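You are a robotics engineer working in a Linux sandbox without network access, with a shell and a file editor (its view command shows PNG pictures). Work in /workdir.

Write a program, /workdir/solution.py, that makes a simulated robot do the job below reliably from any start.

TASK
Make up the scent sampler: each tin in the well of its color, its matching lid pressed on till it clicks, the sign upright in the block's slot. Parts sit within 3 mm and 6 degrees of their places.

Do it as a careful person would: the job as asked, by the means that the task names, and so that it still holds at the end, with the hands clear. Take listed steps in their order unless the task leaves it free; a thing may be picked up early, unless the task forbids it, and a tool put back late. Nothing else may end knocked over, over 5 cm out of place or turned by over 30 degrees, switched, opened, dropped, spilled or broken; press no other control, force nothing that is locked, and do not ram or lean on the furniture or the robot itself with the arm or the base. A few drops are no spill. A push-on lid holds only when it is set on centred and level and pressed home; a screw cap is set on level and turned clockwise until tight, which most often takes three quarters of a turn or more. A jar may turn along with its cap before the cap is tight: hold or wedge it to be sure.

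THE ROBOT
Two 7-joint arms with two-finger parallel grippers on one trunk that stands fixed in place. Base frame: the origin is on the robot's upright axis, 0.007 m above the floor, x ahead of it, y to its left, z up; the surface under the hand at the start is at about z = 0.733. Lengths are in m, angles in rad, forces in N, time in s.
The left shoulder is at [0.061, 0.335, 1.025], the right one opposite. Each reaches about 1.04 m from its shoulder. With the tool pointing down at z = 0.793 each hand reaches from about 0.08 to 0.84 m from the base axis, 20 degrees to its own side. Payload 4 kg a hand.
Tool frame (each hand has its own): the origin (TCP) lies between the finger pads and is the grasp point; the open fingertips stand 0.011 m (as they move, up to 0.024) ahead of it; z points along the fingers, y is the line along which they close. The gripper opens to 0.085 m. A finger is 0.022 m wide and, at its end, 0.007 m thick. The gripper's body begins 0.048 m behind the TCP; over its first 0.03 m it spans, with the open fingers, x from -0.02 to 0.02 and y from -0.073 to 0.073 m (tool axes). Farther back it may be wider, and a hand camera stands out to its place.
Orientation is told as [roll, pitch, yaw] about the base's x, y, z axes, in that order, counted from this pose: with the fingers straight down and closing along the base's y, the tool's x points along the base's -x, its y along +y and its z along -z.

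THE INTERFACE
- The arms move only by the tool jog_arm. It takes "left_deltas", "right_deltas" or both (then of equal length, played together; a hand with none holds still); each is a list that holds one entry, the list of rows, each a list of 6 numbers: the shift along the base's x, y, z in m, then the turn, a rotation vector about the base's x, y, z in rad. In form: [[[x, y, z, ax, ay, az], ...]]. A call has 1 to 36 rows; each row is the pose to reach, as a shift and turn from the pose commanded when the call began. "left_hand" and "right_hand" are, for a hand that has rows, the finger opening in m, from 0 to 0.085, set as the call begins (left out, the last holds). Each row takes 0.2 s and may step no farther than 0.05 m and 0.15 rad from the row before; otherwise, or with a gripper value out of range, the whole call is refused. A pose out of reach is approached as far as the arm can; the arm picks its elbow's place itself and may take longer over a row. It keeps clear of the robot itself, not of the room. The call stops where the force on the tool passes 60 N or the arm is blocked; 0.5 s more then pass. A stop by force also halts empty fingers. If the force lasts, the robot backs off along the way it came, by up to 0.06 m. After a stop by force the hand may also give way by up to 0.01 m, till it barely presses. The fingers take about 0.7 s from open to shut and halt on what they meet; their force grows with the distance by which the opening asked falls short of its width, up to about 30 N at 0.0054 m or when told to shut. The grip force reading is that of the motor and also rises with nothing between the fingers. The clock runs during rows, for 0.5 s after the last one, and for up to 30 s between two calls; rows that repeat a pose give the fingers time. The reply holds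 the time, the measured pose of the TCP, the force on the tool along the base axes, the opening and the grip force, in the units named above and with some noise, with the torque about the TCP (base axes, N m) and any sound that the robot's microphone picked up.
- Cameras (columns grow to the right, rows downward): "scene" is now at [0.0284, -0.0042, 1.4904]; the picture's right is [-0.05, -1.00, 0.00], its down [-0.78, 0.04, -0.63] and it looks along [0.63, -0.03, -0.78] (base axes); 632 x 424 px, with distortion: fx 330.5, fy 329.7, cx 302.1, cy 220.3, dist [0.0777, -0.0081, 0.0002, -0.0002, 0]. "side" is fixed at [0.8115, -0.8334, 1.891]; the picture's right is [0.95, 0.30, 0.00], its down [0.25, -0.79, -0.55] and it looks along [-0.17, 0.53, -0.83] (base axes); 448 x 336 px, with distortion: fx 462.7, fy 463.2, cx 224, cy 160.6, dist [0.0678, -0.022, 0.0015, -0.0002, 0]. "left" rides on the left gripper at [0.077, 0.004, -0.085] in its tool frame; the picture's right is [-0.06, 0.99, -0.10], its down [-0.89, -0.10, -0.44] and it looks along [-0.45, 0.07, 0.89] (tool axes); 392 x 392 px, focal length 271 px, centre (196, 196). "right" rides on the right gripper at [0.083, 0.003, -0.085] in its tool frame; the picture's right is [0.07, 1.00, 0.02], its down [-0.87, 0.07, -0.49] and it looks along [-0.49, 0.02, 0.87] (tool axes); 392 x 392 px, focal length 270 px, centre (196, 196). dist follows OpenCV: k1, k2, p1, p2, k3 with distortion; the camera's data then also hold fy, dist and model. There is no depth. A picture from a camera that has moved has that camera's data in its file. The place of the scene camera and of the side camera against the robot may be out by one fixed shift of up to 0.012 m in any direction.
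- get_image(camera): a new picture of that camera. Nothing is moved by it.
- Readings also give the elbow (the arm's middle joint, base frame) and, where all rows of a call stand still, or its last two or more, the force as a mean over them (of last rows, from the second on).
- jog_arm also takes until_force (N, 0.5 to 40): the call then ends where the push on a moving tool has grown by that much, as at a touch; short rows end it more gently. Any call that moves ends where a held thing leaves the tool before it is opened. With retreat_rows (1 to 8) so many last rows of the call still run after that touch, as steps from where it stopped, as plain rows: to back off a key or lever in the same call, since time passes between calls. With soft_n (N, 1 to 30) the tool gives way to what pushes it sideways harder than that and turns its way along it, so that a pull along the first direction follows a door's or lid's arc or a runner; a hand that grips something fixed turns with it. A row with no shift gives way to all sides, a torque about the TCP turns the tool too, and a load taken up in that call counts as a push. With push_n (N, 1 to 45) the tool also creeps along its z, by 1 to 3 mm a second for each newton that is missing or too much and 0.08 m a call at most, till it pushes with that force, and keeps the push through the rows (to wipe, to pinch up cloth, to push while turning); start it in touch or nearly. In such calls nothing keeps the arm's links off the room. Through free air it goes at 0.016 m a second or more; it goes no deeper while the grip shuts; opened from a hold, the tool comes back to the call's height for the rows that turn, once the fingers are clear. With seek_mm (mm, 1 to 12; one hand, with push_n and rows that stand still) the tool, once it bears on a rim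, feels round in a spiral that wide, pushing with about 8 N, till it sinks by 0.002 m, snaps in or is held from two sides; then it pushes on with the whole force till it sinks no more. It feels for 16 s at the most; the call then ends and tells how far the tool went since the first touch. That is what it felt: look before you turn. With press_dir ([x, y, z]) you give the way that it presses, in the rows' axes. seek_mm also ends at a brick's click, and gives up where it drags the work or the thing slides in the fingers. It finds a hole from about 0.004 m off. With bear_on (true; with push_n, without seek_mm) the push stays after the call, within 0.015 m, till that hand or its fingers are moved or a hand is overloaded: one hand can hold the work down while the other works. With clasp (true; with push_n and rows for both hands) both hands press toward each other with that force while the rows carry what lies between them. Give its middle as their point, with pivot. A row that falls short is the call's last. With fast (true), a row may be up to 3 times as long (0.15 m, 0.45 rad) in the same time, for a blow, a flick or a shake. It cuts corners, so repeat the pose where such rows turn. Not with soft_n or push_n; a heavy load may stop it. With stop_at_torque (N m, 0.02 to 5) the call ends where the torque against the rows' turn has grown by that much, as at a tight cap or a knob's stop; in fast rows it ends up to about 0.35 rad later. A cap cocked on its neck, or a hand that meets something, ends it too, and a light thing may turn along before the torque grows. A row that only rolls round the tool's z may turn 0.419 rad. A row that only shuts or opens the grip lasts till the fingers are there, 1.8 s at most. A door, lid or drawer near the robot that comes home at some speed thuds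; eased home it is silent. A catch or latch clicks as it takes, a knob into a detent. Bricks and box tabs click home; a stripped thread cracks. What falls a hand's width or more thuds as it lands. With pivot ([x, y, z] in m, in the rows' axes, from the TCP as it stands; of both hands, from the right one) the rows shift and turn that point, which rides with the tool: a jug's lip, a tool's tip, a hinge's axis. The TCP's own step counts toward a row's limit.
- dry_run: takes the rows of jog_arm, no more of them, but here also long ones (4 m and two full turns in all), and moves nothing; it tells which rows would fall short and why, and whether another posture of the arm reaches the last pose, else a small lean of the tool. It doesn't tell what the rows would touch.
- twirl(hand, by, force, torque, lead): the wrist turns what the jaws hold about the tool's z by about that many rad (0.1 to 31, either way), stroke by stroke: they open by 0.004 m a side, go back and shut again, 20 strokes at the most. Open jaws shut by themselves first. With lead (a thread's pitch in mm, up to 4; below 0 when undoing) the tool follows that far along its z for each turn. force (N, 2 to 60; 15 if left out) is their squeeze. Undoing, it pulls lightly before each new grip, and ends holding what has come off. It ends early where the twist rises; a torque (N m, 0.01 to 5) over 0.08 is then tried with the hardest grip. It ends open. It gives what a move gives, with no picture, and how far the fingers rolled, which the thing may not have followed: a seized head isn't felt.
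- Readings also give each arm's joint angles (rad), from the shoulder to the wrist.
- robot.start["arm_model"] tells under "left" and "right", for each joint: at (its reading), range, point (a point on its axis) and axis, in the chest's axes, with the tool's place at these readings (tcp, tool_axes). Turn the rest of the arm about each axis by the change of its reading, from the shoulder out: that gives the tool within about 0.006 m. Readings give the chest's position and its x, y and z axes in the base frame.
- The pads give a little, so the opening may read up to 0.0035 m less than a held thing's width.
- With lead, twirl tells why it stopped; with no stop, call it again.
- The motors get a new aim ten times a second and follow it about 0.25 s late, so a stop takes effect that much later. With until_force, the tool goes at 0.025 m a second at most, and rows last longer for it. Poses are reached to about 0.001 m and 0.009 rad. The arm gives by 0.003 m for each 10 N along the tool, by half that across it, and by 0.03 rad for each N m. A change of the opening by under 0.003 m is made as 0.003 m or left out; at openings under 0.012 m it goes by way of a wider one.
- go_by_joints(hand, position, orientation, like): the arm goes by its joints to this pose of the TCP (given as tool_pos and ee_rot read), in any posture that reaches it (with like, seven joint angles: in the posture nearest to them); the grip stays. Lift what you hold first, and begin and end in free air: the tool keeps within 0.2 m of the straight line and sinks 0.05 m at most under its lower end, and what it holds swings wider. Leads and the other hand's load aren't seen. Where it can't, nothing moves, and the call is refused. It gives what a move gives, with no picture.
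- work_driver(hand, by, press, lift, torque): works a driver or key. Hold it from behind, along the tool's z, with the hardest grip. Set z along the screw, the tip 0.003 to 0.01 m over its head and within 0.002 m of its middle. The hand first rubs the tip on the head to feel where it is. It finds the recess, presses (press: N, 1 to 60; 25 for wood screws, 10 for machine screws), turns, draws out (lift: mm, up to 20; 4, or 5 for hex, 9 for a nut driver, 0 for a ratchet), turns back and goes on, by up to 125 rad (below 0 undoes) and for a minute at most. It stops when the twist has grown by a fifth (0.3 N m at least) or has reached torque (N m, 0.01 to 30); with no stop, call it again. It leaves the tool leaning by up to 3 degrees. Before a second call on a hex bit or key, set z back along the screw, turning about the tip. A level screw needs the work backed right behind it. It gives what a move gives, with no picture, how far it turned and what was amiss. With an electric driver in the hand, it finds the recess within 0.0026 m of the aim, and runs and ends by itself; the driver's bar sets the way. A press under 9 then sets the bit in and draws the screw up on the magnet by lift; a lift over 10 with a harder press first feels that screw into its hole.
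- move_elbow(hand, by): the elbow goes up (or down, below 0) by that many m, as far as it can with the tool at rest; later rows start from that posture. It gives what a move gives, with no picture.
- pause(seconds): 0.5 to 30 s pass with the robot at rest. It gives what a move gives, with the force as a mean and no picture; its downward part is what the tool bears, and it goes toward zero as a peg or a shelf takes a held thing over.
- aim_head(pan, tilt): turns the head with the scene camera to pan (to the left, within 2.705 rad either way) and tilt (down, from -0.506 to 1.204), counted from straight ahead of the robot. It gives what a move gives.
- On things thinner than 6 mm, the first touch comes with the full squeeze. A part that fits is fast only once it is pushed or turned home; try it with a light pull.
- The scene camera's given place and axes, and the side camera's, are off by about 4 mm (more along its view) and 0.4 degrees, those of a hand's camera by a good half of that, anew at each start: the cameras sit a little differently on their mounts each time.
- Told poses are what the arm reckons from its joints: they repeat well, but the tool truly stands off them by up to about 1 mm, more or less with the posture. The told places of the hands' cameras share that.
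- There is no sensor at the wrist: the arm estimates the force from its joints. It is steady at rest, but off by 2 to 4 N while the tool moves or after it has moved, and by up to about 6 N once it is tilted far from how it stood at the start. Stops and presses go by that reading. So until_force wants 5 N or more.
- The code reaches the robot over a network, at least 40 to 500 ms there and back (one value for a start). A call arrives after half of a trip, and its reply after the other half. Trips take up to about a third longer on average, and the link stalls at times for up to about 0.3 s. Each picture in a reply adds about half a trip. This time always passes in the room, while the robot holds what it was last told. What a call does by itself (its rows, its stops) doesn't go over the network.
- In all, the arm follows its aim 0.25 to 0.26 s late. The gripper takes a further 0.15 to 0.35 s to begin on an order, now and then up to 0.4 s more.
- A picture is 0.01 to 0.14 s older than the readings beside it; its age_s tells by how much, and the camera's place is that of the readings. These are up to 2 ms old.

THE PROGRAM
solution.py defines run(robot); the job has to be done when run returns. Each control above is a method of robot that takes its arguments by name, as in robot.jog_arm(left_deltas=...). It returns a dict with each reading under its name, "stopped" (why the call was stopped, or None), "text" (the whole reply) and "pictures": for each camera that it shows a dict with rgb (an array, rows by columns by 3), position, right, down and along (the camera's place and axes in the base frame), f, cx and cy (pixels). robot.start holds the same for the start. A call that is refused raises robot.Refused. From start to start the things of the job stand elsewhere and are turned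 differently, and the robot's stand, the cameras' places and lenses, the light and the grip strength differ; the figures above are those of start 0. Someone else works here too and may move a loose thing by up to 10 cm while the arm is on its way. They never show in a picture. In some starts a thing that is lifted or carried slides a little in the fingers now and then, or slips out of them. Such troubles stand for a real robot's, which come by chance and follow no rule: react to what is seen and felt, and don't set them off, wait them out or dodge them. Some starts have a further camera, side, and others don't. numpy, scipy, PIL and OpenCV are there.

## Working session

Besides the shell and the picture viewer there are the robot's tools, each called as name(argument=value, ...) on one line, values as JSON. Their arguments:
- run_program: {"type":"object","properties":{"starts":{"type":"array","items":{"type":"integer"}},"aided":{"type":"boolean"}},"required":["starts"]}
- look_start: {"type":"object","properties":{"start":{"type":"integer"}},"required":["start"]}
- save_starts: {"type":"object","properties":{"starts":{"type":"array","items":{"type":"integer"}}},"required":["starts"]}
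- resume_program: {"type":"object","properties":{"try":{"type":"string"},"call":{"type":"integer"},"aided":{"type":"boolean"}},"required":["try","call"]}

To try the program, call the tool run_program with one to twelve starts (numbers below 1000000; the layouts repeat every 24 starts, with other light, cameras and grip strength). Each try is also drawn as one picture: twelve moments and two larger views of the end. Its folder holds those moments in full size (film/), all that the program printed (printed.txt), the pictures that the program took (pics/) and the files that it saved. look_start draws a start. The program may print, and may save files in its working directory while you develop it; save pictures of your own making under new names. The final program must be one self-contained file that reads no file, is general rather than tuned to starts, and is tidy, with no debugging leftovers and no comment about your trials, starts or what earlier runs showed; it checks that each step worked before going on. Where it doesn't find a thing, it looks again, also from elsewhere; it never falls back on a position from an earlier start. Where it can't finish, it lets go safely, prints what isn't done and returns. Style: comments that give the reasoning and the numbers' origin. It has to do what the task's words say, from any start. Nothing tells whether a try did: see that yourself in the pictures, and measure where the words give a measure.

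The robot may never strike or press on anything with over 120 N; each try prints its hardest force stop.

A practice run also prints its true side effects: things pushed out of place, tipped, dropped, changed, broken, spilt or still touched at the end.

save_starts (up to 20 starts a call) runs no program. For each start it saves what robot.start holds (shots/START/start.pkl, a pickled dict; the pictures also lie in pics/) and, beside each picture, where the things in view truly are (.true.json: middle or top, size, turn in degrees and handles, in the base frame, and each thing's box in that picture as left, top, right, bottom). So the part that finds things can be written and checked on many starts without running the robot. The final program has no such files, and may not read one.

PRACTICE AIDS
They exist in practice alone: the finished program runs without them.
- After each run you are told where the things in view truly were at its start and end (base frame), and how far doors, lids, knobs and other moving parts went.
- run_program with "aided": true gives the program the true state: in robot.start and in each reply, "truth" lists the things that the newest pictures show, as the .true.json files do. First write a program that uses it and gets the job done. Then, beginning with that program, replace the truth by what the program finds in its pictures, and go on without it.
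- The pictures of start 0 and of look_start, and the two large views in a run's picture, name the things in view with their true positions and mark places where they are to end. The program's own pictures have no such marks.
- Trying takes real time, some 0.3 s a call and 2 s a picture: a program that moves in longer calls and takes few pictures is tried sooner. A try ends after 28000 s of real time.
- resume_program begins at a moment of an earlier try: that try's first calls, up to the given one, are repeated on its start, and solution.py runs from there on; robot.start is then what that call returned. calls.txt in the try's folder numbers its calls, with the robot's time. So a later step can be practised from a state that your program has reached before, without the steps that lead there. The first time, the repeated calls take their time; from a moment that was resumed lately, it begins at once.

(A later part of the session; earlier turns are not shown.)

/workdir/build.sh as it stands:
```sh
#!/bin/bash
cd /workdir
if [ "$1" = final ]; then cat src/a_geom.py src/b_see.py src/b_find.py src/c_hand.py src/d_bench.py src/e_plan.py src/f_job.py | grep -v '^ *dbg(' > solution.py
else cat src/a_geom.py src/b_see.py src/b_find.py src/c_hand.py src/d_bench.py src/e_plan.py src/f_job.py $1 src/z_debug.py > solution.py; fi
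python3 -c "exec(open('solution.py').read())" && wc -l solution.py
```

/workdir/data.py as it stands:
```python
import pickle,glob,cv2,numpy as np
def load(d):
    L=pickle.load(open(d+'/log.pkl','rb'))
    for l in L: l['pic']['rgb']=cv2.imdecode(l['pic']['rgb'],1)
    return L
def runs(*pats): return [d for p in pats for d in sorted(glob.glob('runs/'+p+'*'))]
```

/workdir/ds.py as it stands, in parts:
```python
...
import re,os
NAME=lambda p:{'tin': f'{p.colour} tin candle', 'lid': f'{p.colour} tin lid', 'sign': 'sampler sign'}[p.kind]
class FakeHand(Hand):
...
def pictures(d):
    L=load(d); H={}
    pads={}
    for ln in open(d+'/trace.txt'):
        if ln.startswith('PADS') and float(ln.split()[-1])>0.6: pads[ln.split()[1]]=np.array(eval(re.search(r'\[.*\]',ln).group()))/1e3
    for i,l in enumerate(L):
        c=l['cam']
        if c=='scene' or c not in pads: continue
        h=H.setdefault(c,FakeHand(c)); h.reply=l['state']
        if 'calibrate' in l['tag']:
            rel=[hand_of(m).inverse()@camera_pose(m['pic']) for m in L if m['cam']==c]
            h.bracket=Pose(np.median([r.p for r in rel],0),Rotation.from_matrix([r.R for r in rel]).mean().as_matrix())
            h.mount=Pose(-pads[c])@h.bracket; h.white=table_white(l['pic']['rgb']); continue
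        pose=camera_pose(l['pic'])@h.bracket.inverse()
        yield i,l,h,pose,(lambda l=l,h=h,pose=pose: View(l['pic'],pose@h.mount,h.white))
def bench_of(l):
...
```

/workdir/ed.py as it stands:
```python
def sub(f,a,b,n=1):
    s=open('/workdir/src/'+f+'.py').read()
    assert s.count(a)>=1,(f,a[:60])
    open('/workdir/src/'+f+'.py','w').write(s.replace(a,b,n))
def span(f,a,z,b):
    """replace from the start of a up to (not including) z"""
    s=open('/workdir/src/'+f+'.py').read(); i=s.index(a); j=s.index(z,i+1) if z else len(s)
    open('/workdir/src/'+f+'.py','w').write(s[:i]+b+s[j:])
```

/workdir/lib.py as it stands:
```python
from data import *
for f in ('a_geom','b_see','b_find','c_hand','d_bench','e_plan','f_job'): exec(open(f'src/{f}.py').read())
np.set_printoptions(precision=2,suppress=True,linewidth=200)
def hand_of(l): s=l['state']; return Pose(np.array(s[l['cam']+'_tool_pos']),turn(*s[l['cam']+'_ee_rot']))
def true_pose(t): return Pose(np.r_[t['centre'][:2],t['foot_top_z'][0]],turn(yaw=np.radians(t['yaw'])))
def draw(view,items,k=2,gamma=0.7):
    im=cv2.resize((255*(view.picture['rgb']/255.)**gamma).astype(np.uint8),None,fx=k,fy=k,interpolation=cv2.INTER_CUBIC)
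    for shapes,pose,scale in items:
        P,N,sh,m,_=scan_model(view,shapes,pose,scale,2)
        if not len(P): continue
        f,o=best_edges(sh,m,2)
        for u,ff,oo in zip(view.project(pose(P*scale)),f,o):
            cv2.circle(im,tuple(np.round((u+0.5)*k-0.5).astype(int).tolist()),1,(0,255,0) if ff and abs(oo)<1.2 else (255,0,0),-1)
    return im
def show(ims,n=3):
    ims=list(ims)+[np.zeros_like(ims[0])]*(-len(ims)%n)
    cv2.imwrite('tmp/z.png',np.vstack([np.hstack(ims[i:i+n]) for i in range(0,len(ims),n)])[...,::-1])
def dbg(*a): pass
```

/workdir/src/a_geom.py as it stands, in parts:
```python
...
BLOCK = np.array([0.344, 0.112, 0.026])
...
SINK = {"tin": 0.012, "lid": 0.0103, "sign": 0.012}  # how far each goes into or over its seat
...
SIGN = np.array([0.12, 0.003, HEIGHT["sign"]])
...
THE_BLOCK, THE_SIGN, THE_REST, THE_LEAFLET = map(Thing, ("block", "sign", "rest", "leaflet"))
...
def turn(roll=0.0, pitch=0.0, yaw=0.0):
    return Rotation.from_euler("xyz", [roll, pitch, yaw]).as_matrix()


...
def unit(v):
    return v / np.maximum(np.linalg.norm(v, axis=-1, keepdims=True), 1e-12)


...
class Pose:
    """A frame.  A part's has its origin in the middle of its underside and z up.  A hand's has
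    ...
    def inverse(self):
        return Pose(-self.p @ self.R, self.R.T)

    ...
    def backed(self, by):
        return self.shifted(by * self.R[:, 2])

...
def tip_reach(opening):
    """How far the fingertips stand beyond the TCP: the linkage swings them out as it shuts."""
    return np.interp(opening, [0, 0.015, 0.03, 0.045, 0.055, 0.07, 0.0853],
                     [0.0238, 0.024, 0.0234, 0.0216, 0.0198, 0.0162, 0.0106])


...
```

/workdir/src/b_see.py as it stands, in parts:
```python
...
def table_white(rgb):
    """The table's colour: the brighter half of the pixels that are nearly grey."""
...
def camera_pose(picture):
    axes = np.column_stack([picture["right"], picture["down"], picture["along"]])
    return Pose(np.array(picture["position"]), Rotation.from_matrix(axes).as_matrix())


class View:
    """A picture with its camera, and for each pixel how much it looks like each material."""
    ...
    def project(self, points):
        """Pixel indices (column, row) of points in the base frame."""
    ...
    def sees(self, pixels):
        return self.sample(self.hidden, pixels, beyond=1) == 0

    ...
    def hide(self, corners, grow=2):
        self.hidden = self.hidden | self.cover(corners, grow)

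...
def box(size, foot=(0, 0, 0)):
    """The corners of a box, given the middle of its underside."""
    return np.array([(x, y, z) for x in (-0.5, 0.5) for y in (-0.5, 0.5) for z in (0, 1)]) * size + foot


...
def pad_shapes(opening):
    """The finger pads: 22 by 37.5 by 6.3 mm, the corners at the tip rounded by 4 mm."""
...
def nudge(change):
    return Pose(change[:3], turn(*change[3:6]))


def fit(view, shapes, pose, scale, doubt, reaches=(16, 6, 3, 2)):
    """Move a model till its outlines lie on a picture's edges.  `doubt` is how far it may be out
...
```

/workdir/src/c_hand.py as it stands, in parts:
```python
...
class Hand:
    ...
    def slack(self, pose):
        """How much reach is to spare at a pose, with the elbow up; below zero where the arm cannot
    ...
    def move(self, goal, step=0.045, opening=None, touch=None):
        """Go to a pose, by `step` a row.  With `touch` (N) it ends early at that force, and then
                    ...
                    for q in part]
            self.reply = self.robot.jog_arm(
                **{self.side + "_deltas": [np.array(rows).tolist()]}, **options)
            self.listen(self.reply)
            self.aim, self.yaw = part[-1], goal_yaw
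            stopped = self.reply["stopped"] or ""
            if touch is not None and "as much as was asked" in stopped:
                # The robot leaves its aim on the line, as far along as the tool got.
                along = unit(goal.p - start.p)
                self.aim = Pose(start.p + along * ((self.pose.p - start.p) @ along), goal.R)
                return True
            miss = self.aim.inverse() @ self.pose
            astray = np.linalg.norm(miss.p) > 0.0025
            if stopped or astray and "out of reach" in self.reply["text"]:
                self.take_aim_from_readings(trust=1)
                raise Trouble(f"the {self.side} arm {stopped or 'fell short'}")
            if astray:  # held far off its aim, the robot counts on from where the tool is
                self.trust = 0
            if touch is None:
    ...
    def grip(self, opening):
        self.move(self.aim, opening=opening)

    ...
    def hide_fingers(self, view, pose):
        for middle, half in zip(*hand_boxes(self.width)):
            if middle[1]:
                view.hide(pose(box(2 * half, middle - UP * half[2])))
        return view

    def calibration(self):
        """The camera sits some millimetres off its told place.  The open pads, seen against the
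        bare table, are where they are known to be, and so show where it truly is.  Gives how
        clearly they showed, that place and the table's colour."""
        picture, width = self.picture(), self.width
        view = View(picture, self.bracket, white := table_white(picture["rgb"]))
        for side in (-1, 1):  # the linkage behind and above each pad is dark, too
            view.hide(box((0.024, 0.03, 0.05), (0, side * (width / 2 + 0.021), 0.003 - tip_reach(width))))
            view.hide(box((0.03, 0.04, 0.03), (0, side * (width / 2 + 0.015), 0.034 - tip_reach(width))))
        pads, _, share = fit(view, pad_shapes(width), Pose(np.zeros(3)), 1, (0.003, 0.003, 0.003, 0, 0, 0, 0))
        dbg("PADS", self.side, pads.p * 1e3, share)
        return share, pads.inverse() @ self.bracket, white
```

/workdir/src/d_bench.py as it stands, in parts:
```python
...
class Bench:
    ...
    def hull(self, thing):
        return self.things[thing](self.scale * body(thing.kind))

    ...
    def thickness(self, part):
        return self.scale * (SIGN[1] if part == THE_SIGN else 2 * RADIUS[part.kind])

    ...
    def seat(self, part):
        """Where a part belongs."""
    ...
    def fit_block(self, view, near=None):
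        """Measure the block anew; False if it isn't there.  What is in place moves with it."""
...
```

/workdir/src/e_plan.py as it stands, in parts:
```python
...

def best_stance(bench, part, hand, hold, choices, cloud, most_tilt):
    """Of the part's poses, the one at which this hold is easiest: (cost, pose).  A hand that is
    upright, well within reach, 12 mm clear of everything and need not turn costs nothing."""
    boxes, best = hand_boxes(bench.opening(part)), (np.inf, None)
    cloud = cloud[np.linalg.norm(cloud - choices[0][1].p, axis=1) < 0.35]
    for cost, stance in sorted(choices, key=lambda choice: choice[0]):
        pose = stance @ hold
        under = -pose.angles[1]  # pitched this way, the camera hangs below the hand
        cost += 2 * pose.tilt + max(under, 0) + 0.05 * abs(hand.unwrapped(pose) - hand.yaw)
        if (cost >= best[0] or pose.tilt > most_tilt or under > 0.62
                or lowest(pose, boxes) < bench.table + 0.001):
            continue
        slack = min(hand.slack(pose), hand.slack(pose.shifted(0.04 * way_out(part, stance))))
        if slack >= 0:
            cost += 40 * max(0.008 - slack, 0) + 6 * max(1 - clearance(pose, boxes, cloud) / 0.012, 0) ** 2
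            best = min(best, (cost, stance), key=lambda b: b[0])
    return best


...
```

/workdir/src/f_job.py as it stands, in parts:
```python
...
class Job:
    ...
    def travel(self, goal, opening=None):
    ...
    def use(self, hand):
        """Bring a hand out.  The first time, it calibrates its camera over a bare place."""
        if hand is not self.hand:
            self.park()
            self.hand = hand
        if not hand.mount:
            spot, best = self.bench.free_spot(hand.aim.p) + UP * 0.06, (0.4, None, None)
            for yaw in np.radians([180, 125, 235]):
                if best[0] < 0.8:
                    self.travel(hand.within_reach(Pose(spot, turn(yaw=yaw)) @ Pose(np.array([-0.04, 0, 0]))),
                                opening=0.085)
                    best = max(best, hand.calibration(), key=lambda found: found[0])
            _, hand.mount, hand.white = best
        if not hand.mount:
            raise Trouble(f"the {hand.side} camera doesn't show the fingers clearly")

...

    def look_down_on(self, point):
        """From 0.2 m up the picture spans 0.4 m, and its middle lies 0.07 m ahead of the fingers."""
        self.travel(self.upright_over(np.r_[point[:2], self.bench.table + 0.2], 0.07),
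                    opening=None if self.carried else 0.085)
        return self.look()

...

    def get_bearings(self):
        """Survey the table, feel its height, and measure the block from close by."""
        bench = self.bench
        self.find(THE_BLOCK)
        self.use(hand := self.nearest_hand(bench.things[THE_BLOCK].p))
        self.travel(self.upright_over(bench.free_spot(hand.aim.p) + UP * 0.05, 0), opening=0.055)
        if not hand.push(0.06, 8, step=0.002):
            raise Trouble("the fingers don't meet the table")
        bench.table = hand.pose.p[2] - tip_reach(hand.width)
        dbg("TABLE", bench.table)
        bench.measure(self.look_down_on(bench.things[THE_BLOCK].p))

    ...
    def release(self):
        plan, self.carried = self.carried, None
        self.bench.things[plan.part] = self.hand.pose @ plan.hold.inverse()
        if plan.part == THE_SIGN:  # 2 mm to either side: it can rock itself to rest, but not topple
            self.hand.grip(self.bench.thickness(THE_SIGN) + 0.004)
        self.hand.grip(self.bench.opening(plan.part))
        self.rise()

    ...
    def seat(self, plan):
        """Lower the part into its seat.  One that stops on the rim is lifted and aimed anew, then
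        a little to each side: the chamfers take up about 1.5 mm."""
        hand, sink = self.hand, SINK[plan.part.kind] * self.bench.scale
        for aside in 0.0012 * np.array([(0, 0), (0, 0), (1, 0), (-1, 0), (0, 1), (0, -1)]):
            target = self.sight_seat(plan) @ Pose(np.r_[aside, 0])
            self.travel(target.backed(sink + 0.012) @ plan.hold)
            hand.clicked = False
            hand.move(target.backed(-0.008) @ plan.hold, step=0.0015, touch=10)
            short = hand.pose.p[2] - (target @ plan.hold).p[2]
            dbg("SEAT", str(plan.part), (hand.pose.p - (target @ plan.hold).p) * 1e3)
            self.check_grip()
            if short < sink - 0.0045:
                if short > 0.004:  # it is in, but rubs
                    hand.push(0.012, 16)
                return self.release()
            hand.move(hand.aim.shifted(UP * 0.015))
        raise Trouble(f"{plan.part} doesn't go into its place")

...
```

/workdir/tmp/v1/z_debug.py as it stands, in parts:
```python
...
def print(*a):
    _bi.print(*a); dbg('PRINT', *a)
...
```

View /workdir/tmp/z.png

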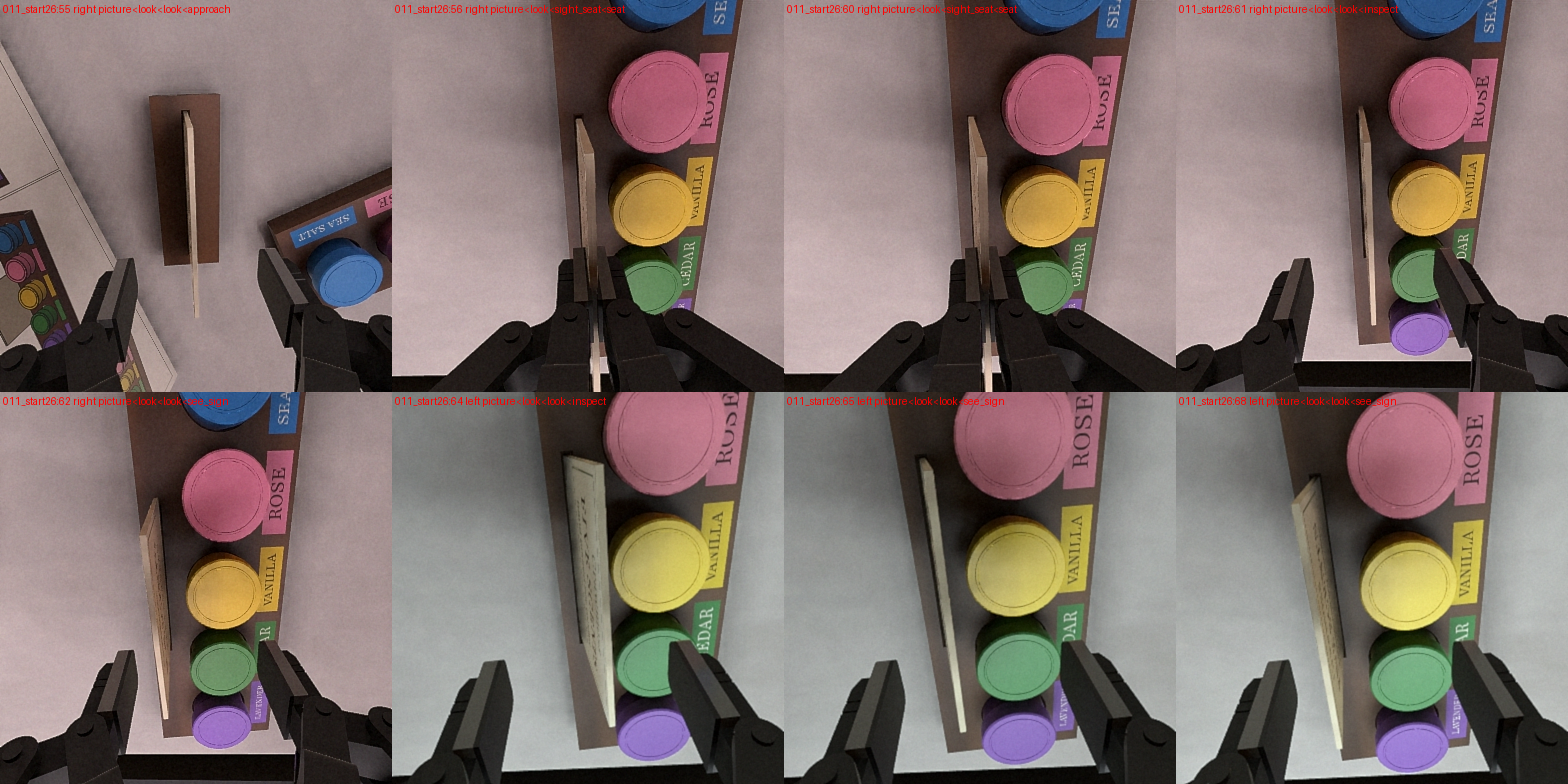

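```bash
cd /workdir && sed -i "s/if 'calibrate' in l\['tag'\]/if 'calibrat' in l['tag']/" ds.py && cat > t_slot.py <<'E'
from ds import *
st=0.0001
X,Y=np.meshgrid(np.arange(-0.07,0.07,st),np.arange(0.034,0.052,st))
rows=[]
for d in runs('011','010_start2[789]','010_start3'):
    A=[]
    for i,l,h,pose,mk in pictures(d):
        if 'inspect' not in l['tag'] and 'get_bear' not in l['tag'] and 'look_down' not in l['tag'] and 'seat' not in l['tag']: continue
        b=bench_of(l)
        if np.linalg.norm(np.array(l['T']['sampler sign']['centre'][:2])-b.seat(THE_SIGN).p[:2])<0.03: continue
        v=mk(); h.hide_fingers(v,pose)
        if not b.fit_block(v): continue
        B=b.things[THE_BLOCK]
        for p in b.things:
            if p!=THE_BLOCK: v.hide(b.hull(p),4)
        q=v.project(B(b.scale*np.stack([X,Y,X*0+BLOCK[2]],-1))).astype(np.float32)
        g=cv2.remap(v.rgb.mean(2),q[...,0],q[...,1],cv2.INTER_CUBIC); ok=v.sees(q)
        if ok.mean()<0.3: continue
        g=g/np.median(g[ok]); g[~ok]=np.nan; A.append(g)
        if len(A)>9: break
    m=np.nanmedian(A,0)
    def edge(p,sg): 
        dd=sg*np.diff(ndimage.gaussian_filter1d(np.nan_to_num(p,nan=1),4)); return dd.argmax()+0.5
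    al=np.nanmean(m[80:100],0); ac=np.nanmean(m[:,200:1200],1)
    print(d,round(b.scale,3),len(A),'ends',edge(al[:200],-1)*0.1-70,edge(al[1200:],1)*0.1+50,'sides',edge(ac,-1)*0.1+34,edge(ac,1)*0.1+34,'sign',np.array(l['T']['sampler sign']['size'])*1e3/b.scale)
    rows.append(np.dstack([np.clip(np.nan_to_num(m)*150,0,255).astype(np.uint8)]*3)[::2])
show(rows,1)
E
OMP_NUM_THREADS=1 python3 t_slot.py 2>&1 | grep -v -i warn
```

```text
  return np.nanmean(a, axis, out=out, keepdims=keepdims)
runs/011_start0 1.006 10 ends -60.35 61.75 sides 39.65 44.55 sign [120.3    2.98  84.51]
runs/011_start13 0.991 10 ends -61.55 60.15 sides 39.55 44.95 sign [120.05   3.03  84.74]
runs/011_start26 1.064 10 ends -61.85 60.65 sides 39.75 46.15 sign [120.31   2.82  84.59]
runs/011_start7 1.078 10 ends -60.15 61.85 sides 39.75 44.55 sign [119.61   2.78  85.3 ]
runs/010_start27 1.049 10 ends -62.15 61.85 sides 39.55 44.55 sign [120.07   2.86  84.81]
runs/010_start28 1.015 10 ends -61.75 60.15 sides 39.65 44.75 sign [120.25   2.96  84.77]
Traceback (most recent call last):
  File "/workdir/t_slot.py", line 24, in <module>
    al=np.nanmean(m[80:100],0); ac=np.nanmean(m[:,200:1200],1)
                  ~^^^^^^^^
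IndexError: invalid index to scalar variable.
```

View /workdir/tmp/z.png

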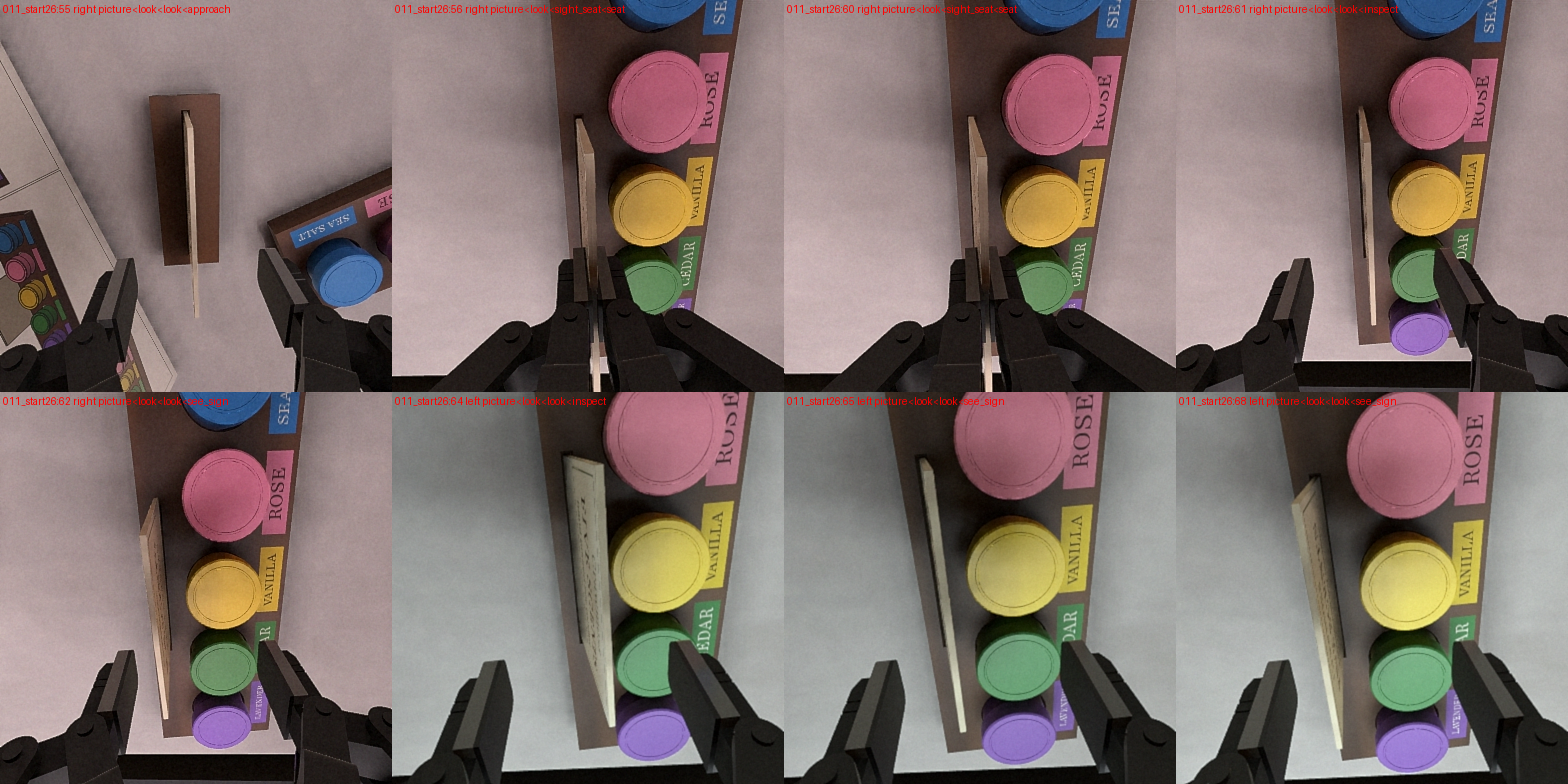

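```bash
cd /workdir && sed -i 's/^    m=np.nanmedian(A,0)/    if not A: continue\n    m=np.nanmedian(A,0)/' t_slot.py && OMP_NUM_THREADS=1 python3 t_slot.py 2>&1 | grep -v -i -E 'warn|nanmean'
```

```text
runs/011_start0 1.006 10 ends -60.35 61.75 sides 39.65 44.55 sign [120.3    2.98  84.51]
runs/011_start13 0.991 10 ends -61.55 60.15 sides 39.55 44.95 sign [120.05   3.03  84.74]
runs/011_start26 1.064 10 ends -61.85 60.65 sides 39.75 46.15 sign [120.31   2.82  84.59]
runs/011_start7 1.078 10 ends -60.15 61.85 sides 39.75 44.55 sign [119.61   2.78  85.3 ]
runs/010_start27 1.049 10 ends -62.15 61.85 sides 39.55 44.55 sign [120.07   2.86  84.81]
runs/010_start28 1.015 10 ends -61.75 60.15 sides 39.65 44.75 sign [120.25   2.96  84.77]
runs/010_start32 1.047 8 ends -61.85 61.85 sides 39.55 44.65 sign [119.44   2.87  85.04]
runs/010_start34 1.052 7 ends -61.95 59.85 sides 39.55 44.55 sign [119.73   2.85  85.52]
runs/010_start39 1.02 9 ends -62.15 62.15 sides 39.65 44.55 sign [120.55   2.94  85.26]
```

View /workdir/tmp/z.png

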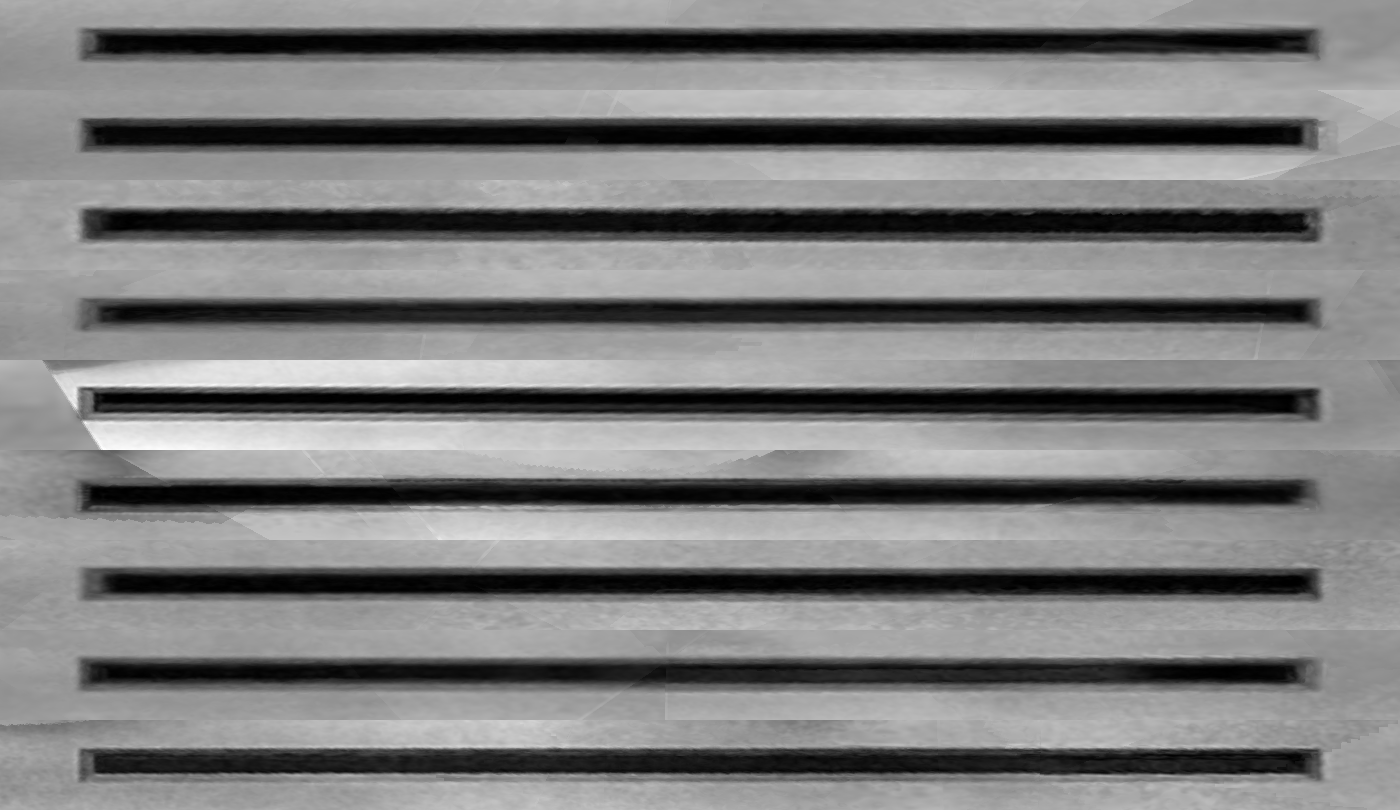

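```bash
cd /workdir && for k in tin lid sign; do echo $k; grep -h "^SEAT the.* $k\|^SEAT the $k" runs/009*/trace.txt runs/01[01]*/trace.txt | sed 's/.*, //; s/]//' | sort -n | awk '{printf "%.1f ",$1}'; echo; done
python3 - <<'E'
from ed import *
span('c_hand','    def calibration(self):','','''    def calibration(self):
        """The camera sits off its told place, most of all along its view.  The open pads, seen against
        the bare table, are where they are known to be, and so show where it truly is.  Gives how
        clearly they showed (one pad alone makes 0.5), that place and the table's colour."""
        picture, width, found = self.picture(), self.width, []
        white, tip = table_white(picture["rgb"]), -tip_reach(width)
        for mount in map(self.bracket.backed, np.linspace(-0.008, 0.008, 5)):
            view = View(picture, mount, white)
            for side in (-1, 1):  # the linkage behind and above each pad is dark, too
                view.hide(box((0.024, 0.03, 0.05), (0, side * (width / 2 + 0.021), tip + 0.003)))
                view.hide(box((0.03, 0.04, 0.03), (0, side * (width / 2 + 0.015), tip + 0.034)))
            pads, _, share = fit(view, pad_shapes(width), Pose(np.zeros(3)), 1, (0.003, 0.003, 0.003, 0, 0, 0, 0))
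            found.append((share - 10 * np.linalg.norm(pads.p), pads.inverse() @ mount, white))
        dbg("PADS", self.side, (self.bracket.p - max(found, key=lambda f: f[0])[1].p) * 1e3, max(f[0] for f in found))
        return max(found, key=lambda f: f[0])
''')
sub('c_hand','''                along = unit(goal.p - start.p)
                self.aim = Pose(start.p + along * ((self.pose.p - start.p) @ along), goal.R)
''','''                whole, made = start.inverse() @ goal, start.inverse()(self.pose.p)
                self.aim = start @ nudge(np.r_[whole.p, whole.angles] * (made @ whole.p) / (whole.p @ whole.p))
''')
sub('f_job','(0.4, None, None)','(0.65, None, None)')
sub('e_plan','def best_stance(','''def way_in(plan, target, scale):
    """The hand's poses from above a seat to beyond its floor.  The slot is just 1.6 mm longer than the
    sign, and a corner that catches only turns the sign in the fingers.  So one corner dips in first
    and is brought against its end of the slot; the other then clears its own end."""
    sink = SINK[plan.part.kind] * scale
    steps = [(0, sink + 0.012, 0), (0, -0.008, 0)]  # a corner's shift outward, its height, its dip
    if plan.part == THE_SIGN:
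        steps[:1] = [(-0.003, sink + 0.012, 0.08), (-0.003, sink / 2, 0.08), (0.0015, sink / 2, 0.08),
                     (0.0015, sink / 2, 0), (0, sink / 3, 0)]
    corner = np.array([SIGN[0] * scale / 2, 0, 0])
    ways = [[target @ Pose(end * corner + (end * outward, 0, height), turn(0, end * dip))
             @ Pose(-end * corner) @ plan.hold for outward, height, dip in steps] for end in (-1, 1)]
    return max(ways, key=lambda way: plan.hand.slack(way[0]))


def best_stance(''')
span('f_job','''            self.travel(target.backed(sink + 0.012) @ plan.hold)''','''            short = hand''','''            above, *way = way_in(plan, target, self.bench.scale)
            self.travel(above)
            hand.clicked = False
            any(hand.move(pose, step=0.0015, touch=10) for pose in way)
''')
E
cat > t_p3.py <<'E'
from ds import *
def dbg(*a): print(*[np.round(x,2) if isinstance(x,(np.ndarray,float)) else x for x in a],end='')
import lib; lib.dbg=dbg
for d in runs('009','010','011'):
    L=load(d); old=[ln.strip() for ln in open(d+'/trace.txt') if ln.startswith('PADS')]
    for l,o in list(zip([l for l in L if 'calibrat' in l['tag']],old))[:3]:
        c=l['cam']; h=FakeHand(c); h.reply=l['state']
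        rel=[hand_of(m).inverse()@camera_pose(m['pic']) for m in L if m['cam']==c]
        h.bracket=Pose(np.median([r.p for r in rel],0),Rotation.from_matrix([r.R for r in rel]).mean().as_matrix()); h.picture=lambda: l['pic']
        print(d[5:],end=' '); h.calibration(); print('   was',o[5:])
E
OMP_NUM_THREADS=1 python3 t_p3.py
```

```text
tin
-1.9 -1.6 -1.4 -1.3 -1.2 -1.2 -1.2 -1.2 -1.2 -1.2 -1.2 -1.1 -1.0 -1.0 -1.0 -1.0 -0.9 -0.9 -0.9 -0.8 -0.8 -0.8 -0.8 -0.8 -0.8 -0.8 -0.7 -0.7 -0.7 -0.6 -0.6 -0.6 -0.6 -0.6 -0.6 -0.5 -0.5 -0.5 -0.5 -0.5 -0.4 -0.3 -0.3 -0.2 -0.2 -0.2 -0.2 -0.2 -0.2 -0.2 -0.1 -0.1 -0.1 -0.1 -0.1 0.1 0.1 0.2 0.2 0.3 0.4 0.6 0.6 0.7 0.8 0.9 0.9 1.0 1.3 1.5 3.6 7.0 7.4 7.5 7.7 9.1 10.1 10.3 
lid
-1.3 -0.4 0.1 0.1 0.2 0.4 0.6 0.7 0.8 0.9 1.0 1.1 1.1 1.1 1.1 1.1 1.5 1.6 1.6 1.6 1.6 1.7 1.8 1.8 1.8 1.9 1.9 1.9 2.0 2.0 2.0 2.0 2.1 2.2 2.2 2.2 2.2 2.2 2.2 2.2 2.2 2.3 2.3 2.3 2.3 2.3 2.4 2.4 2.5 2.5 2.6 2.6 2.7 2.7 2.7 2.7 2.7 2.8 2.8 2.8 2.9 2.9 3.1 3.1 3.3 3.4 3.4 3.6 3.9 4.6 5.1 6.5 6.7 6.9 7.0 7.0 7.1 7.3 7.3 7.3 7.5 7.5 7.6 7.7 7.7 7.8 7.8 7.9 8.0 8.2 8.2 8.4 8.6 8.9 9.1 9.4 9.8 10.0 10.0 10.1 10.3 10.4 10.4 10.4 10.4 10.6 10.6 10.7 10.7 10.7 10.7 10.7 10.7 10.7 10.7 10.7 10.7 10.8 10.9 11.0 11.0 11.0 11.0 11.1 11.1 11.1 11.1 11.2 11.3 11.4 11.4 11.4 17.4 
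sign
-3.2 -2.0 -1.9 -1.8 -1.8 -1.5 -1.4 -1.1 -0.9 -0.7 -0.0 1.8 2.4 7.9 9.0 9.3 9.4 9.6 10.1 10.2 10.5 10.5 10.7 10.8 11.1 11.3 11.4 
009_start0 PADS right [-0.71  0.12 -1.06] 0.86   was right [-0.737, 0.175, -0.973] 0.828
009_start0 PADS left [-0.05  1.72 -1.42] 0.97   was left [-0.043, 1.707, -1.171] 0.985
009_start1 PADS right [-3.44 -2.39  5.49] 0.96   was right [-2.813, -1.976, 5.638] 0.84
009_start1 PADS left [-0.02 -1.82  0.94] 0.91   was left [0.056, -1.502, 1.212] 0.941
009_start13 PADS right [-0.43  1.33 -6.07] 0.76   was right [-0.461, 1.666, -5.97] 0.77
009_start13 PADS left [-2.17  1.59 -0.04] 0.95   was left [-2.108, 1.431, -0.119] 0.972
009_start7 PADS right [-1.6  -0.99  0.45] 0.98   was right [-1.55, -0.919, 0.754] 1.0
009_start7 PADS left [-2.88  0.21  1.29] 0.93   was left [-2.742, 0.436, 1.29] 0.948
010_start26 PADS right [-1.01  0.69 -2.39] 0.94   was right [-1.22, 0.85, -2.522] 0.958
010_start26 PADS left [-2.17 -3.65  6.49] 0.94   was left [1.542, -1.902, 2.939] 0.583
010_start26 PADS left [-2.19 -3.65  6.45] 0.93   was left [1.749, -1.775, 2.654] 0.575
010_start27 PADS right [-1.57  0.01 -0.26] 0.93   was right [-2.034, 0.183, -0.16] 0.95
010_start27 PADS left [-1.09  0.21  2.66] 0.91   was left [-1.152, 0.244, 2.952] 0.892
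010_start28 PADS right [ 0.48 -1.28 -1.33] 0.97   was right [0.417, -1.252, -1.446] 1.0
010_start28 PADS left [-2.96  1.16  2.92] 0.97   was left [-3.155, 0.922, 2.593] 1.0
010_start29 PADS left [-2.4  -4.11  3.63] 0.78   was left [0.713, -2.772, -0.142] 0.475
010_start32 PADS right [-1.55 -0.59 -0.22] 0.82   was right [-1.457, -0.783, -0.095] 0.825
010_start32 PADS left [ 0.92  0.02 -2.54] 0.83   was left [0.951, -0.052, -2.711] 0.8
010_start34 PADS left [ 0.86  1.58 -3.69] 0.97   was left [1.044, 1.857, -3.721] 0.974
010_start34 PADS right [-0.27 -0.65 -2.66] 0.89   was right [0.119, -0.233, -2.5] 0.765
010_start39 PADS right [-1.62 -2.06 -1.43] 0.94   was right [-1.817, -2.075, -1.629] 0.958
010_start39 PADS left [ 0.34  2.21 -0.43] 0.9   was left [-0.204, 2.509, -0.62] 0.875
010_start40 PADS right [-0.28 -0.77 -0.27] 0.98   was right [-0.375, -0.885, -0.418] 0.987
010_start40 PADS left [-0.57  0.82 -3.84] 0.93   was left [-0.643, 0.553, -3.603] 0.971
011_start0 PADS right [-0.91  0.12 -0.95] 0.97   was right [-0.862, 0.144, -0.918] 0.984
011_start0 PADS left [-0.27  1.61 -1.29] 0.98   was left [-0.053, 1.705, -1.158] 1.0
011_start13 PADS right [-0.52  1.4  -5.99] 0.91   was right [-0.41, 1.696, -5.989] 0.954
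011_start13 PADS left [-2.19  1.52 -0.15] 0.95   was left [-2.12, 1.424, -0.108] 0.972
011_start26 PADS right [-0.88  0.7  -2.38] 0.96   was right [-1.204, 0.857, -2.522] 0.931
011_start26 PADS left [-2.28 -3.68  6.45] 0.93   was left [1.688, -1.791, 2.737] 0.568
011_start26 PADS left [-2.25 -3.67  6.36] 0.93   was left [1.75, -1.77, 2.655] 0.575
011_start7 PADS right [-1.54 -0.98  0.46] 0.98   was right [-1.552, -0.917, 0.736] 1.0
011_start7 PADS left [-3.06  0.25  1.49] 0.95   was left [-2.722, 0.42, 1.254] 0.961
```

```bash
cd /workdir && python3 - <<'E'
from ed import *
sub('f_job','if short < sink - 0.0045:','if short < sink / 2:')
sub('f_job','''# 2 mm to either side: it can rock itself to rest, but not topple
            self.hand.grip(self.bench.thickness(THE_SIGN) + 0.004)''','''# barely open: it can rock itself to rest, but not topple
            self.hand.grip(self.bench.thickness(THE_SIGN) + 0.003)''')
E
./build.sh
cat > brief.py <<'E'
import sys,re,glob,numpy as np
V=lambda l:[np.array(eval(x)) for x in re.findall(r'\[[^\]]*\]',l)]
for d in sorted(glob.glob('runs/'+sys.argv[1]+'*')):
    out=[]; pic='-'; n={}
    for l in open(d+'/trace.txt'):
        l=l.rstrip(); t=l.split()[0] if l.split() else ''
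        if ' PIC ' in l: pic=l.split()[2]
        bad=False
        if t=='PADS': bad=float(l.split()[-1])<0.8
        elif t=='SEAT': bad=V(l)[0][2]>4
        elif t in('SEEN','HELD','SITS'):
            v=V(l); bad=(len(v)>1 and np.abs(v[1][:2]).max()>2.5) or np.abs(v[0]).max()>{'SEEN':14,'HELD':2.5,'SITS':3.5}[t]
        elif t=='BLOCK': bad=float(l.split()[-1])<0.75 or np.abs(V(l)[0]).max()>3.5
        elif t=='PRESSED': bad=float(l.split()[-2])>2 or 'False' in l
        elif t=='PLAN': bad='False' in l
        elif t in('PRINT','FIND','TIGHT','Traceback'): bad='made up' not in l
        if bad: out.append(f'  p{pic} '+re.sub(r'(\.\d)\d+(?=[,\]])',r'\1',l)[:150])
    print(d[5:],'pics',pic); print('\n'.join(out[:int(sys.argv[2]) if len(sys.argv)>2 else 14]))
E
python3 brief.py 011 | grep -v '^$'
```

```text
1519 solution.py
011_start0 pics 51
  p- FIND the block
  p48 SITS the sign True [0.3, 3.1, -4.3] 0.257 ERR [1.9, 0.3, -5.0] tilt 2
  p48 PRINT Trouble: the sign doesn't sit right
011_start13 pics 48
  p- FIND the block
011_start26 pics 68
  p- FIND the block
  p3 PADS left [1.6, -1.7, 2.7] 0.568
  p4 PADS left [1.7, -1.7, 2.6] 0.575
  p5 PADS left [1.7, -1.7, 2.6] 0.575
  p6 SEEN the purple tin [3.2, 1.3, 4.1] 0.528 ERR [4.8, 2.4, 4.4] tilt 0
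  p7 SEEN the purple tin [-1.1, 0.5, -0.0] 0.328 ERR [3.7, 3.0, 4.4] tilt 0
  p7 PRINT Trouble: the purple tin is not in the fingers
  p8 SEEN the purple tin [-91.1, 25.2, -4.1] 0.0 ERR [-0.3, 3.2, 0.2] tilt 0
  p9 SEEN the purple tin [4.0, -0.2, 3.8] 0.225 ERR [3.7, 2.9, 4.1] tilt 0
  p10 SEEN the purple tin [0.6, -0.2, 0.1] 0.352 ERR [4.3, 2.7, 4.3] tilt 0
  p11 HELD the purple tin [0.9, -1.9, 0.0] 0.854 ERR [4.4, 2.0, 3.7] tilt 0
  p11 BLOCK [0.0, 0.0, 0.0] 0.0 0.0
  p12 HELD the purple tin [0.0, -0.0, -0.0] 0.869 ERR [4.4, 2.1, 3.6] tilt 0
  p12 BLOCK [0.0, 0.0, 0.0] 0.0 0.0
011_start7 pics 50
  p- FIND the block
  p19 PLAN the blue tin left 4.3 [0.0, -0.0, 180.0] [0.0, -0.0, 180.0] False
  p20 PLAN the blue tin left 4.0 [0.0, -0.0, 180.0] [0.0, -0.0, 180.0] False
  p29 PRESSED the purple lid 2.103 True
```

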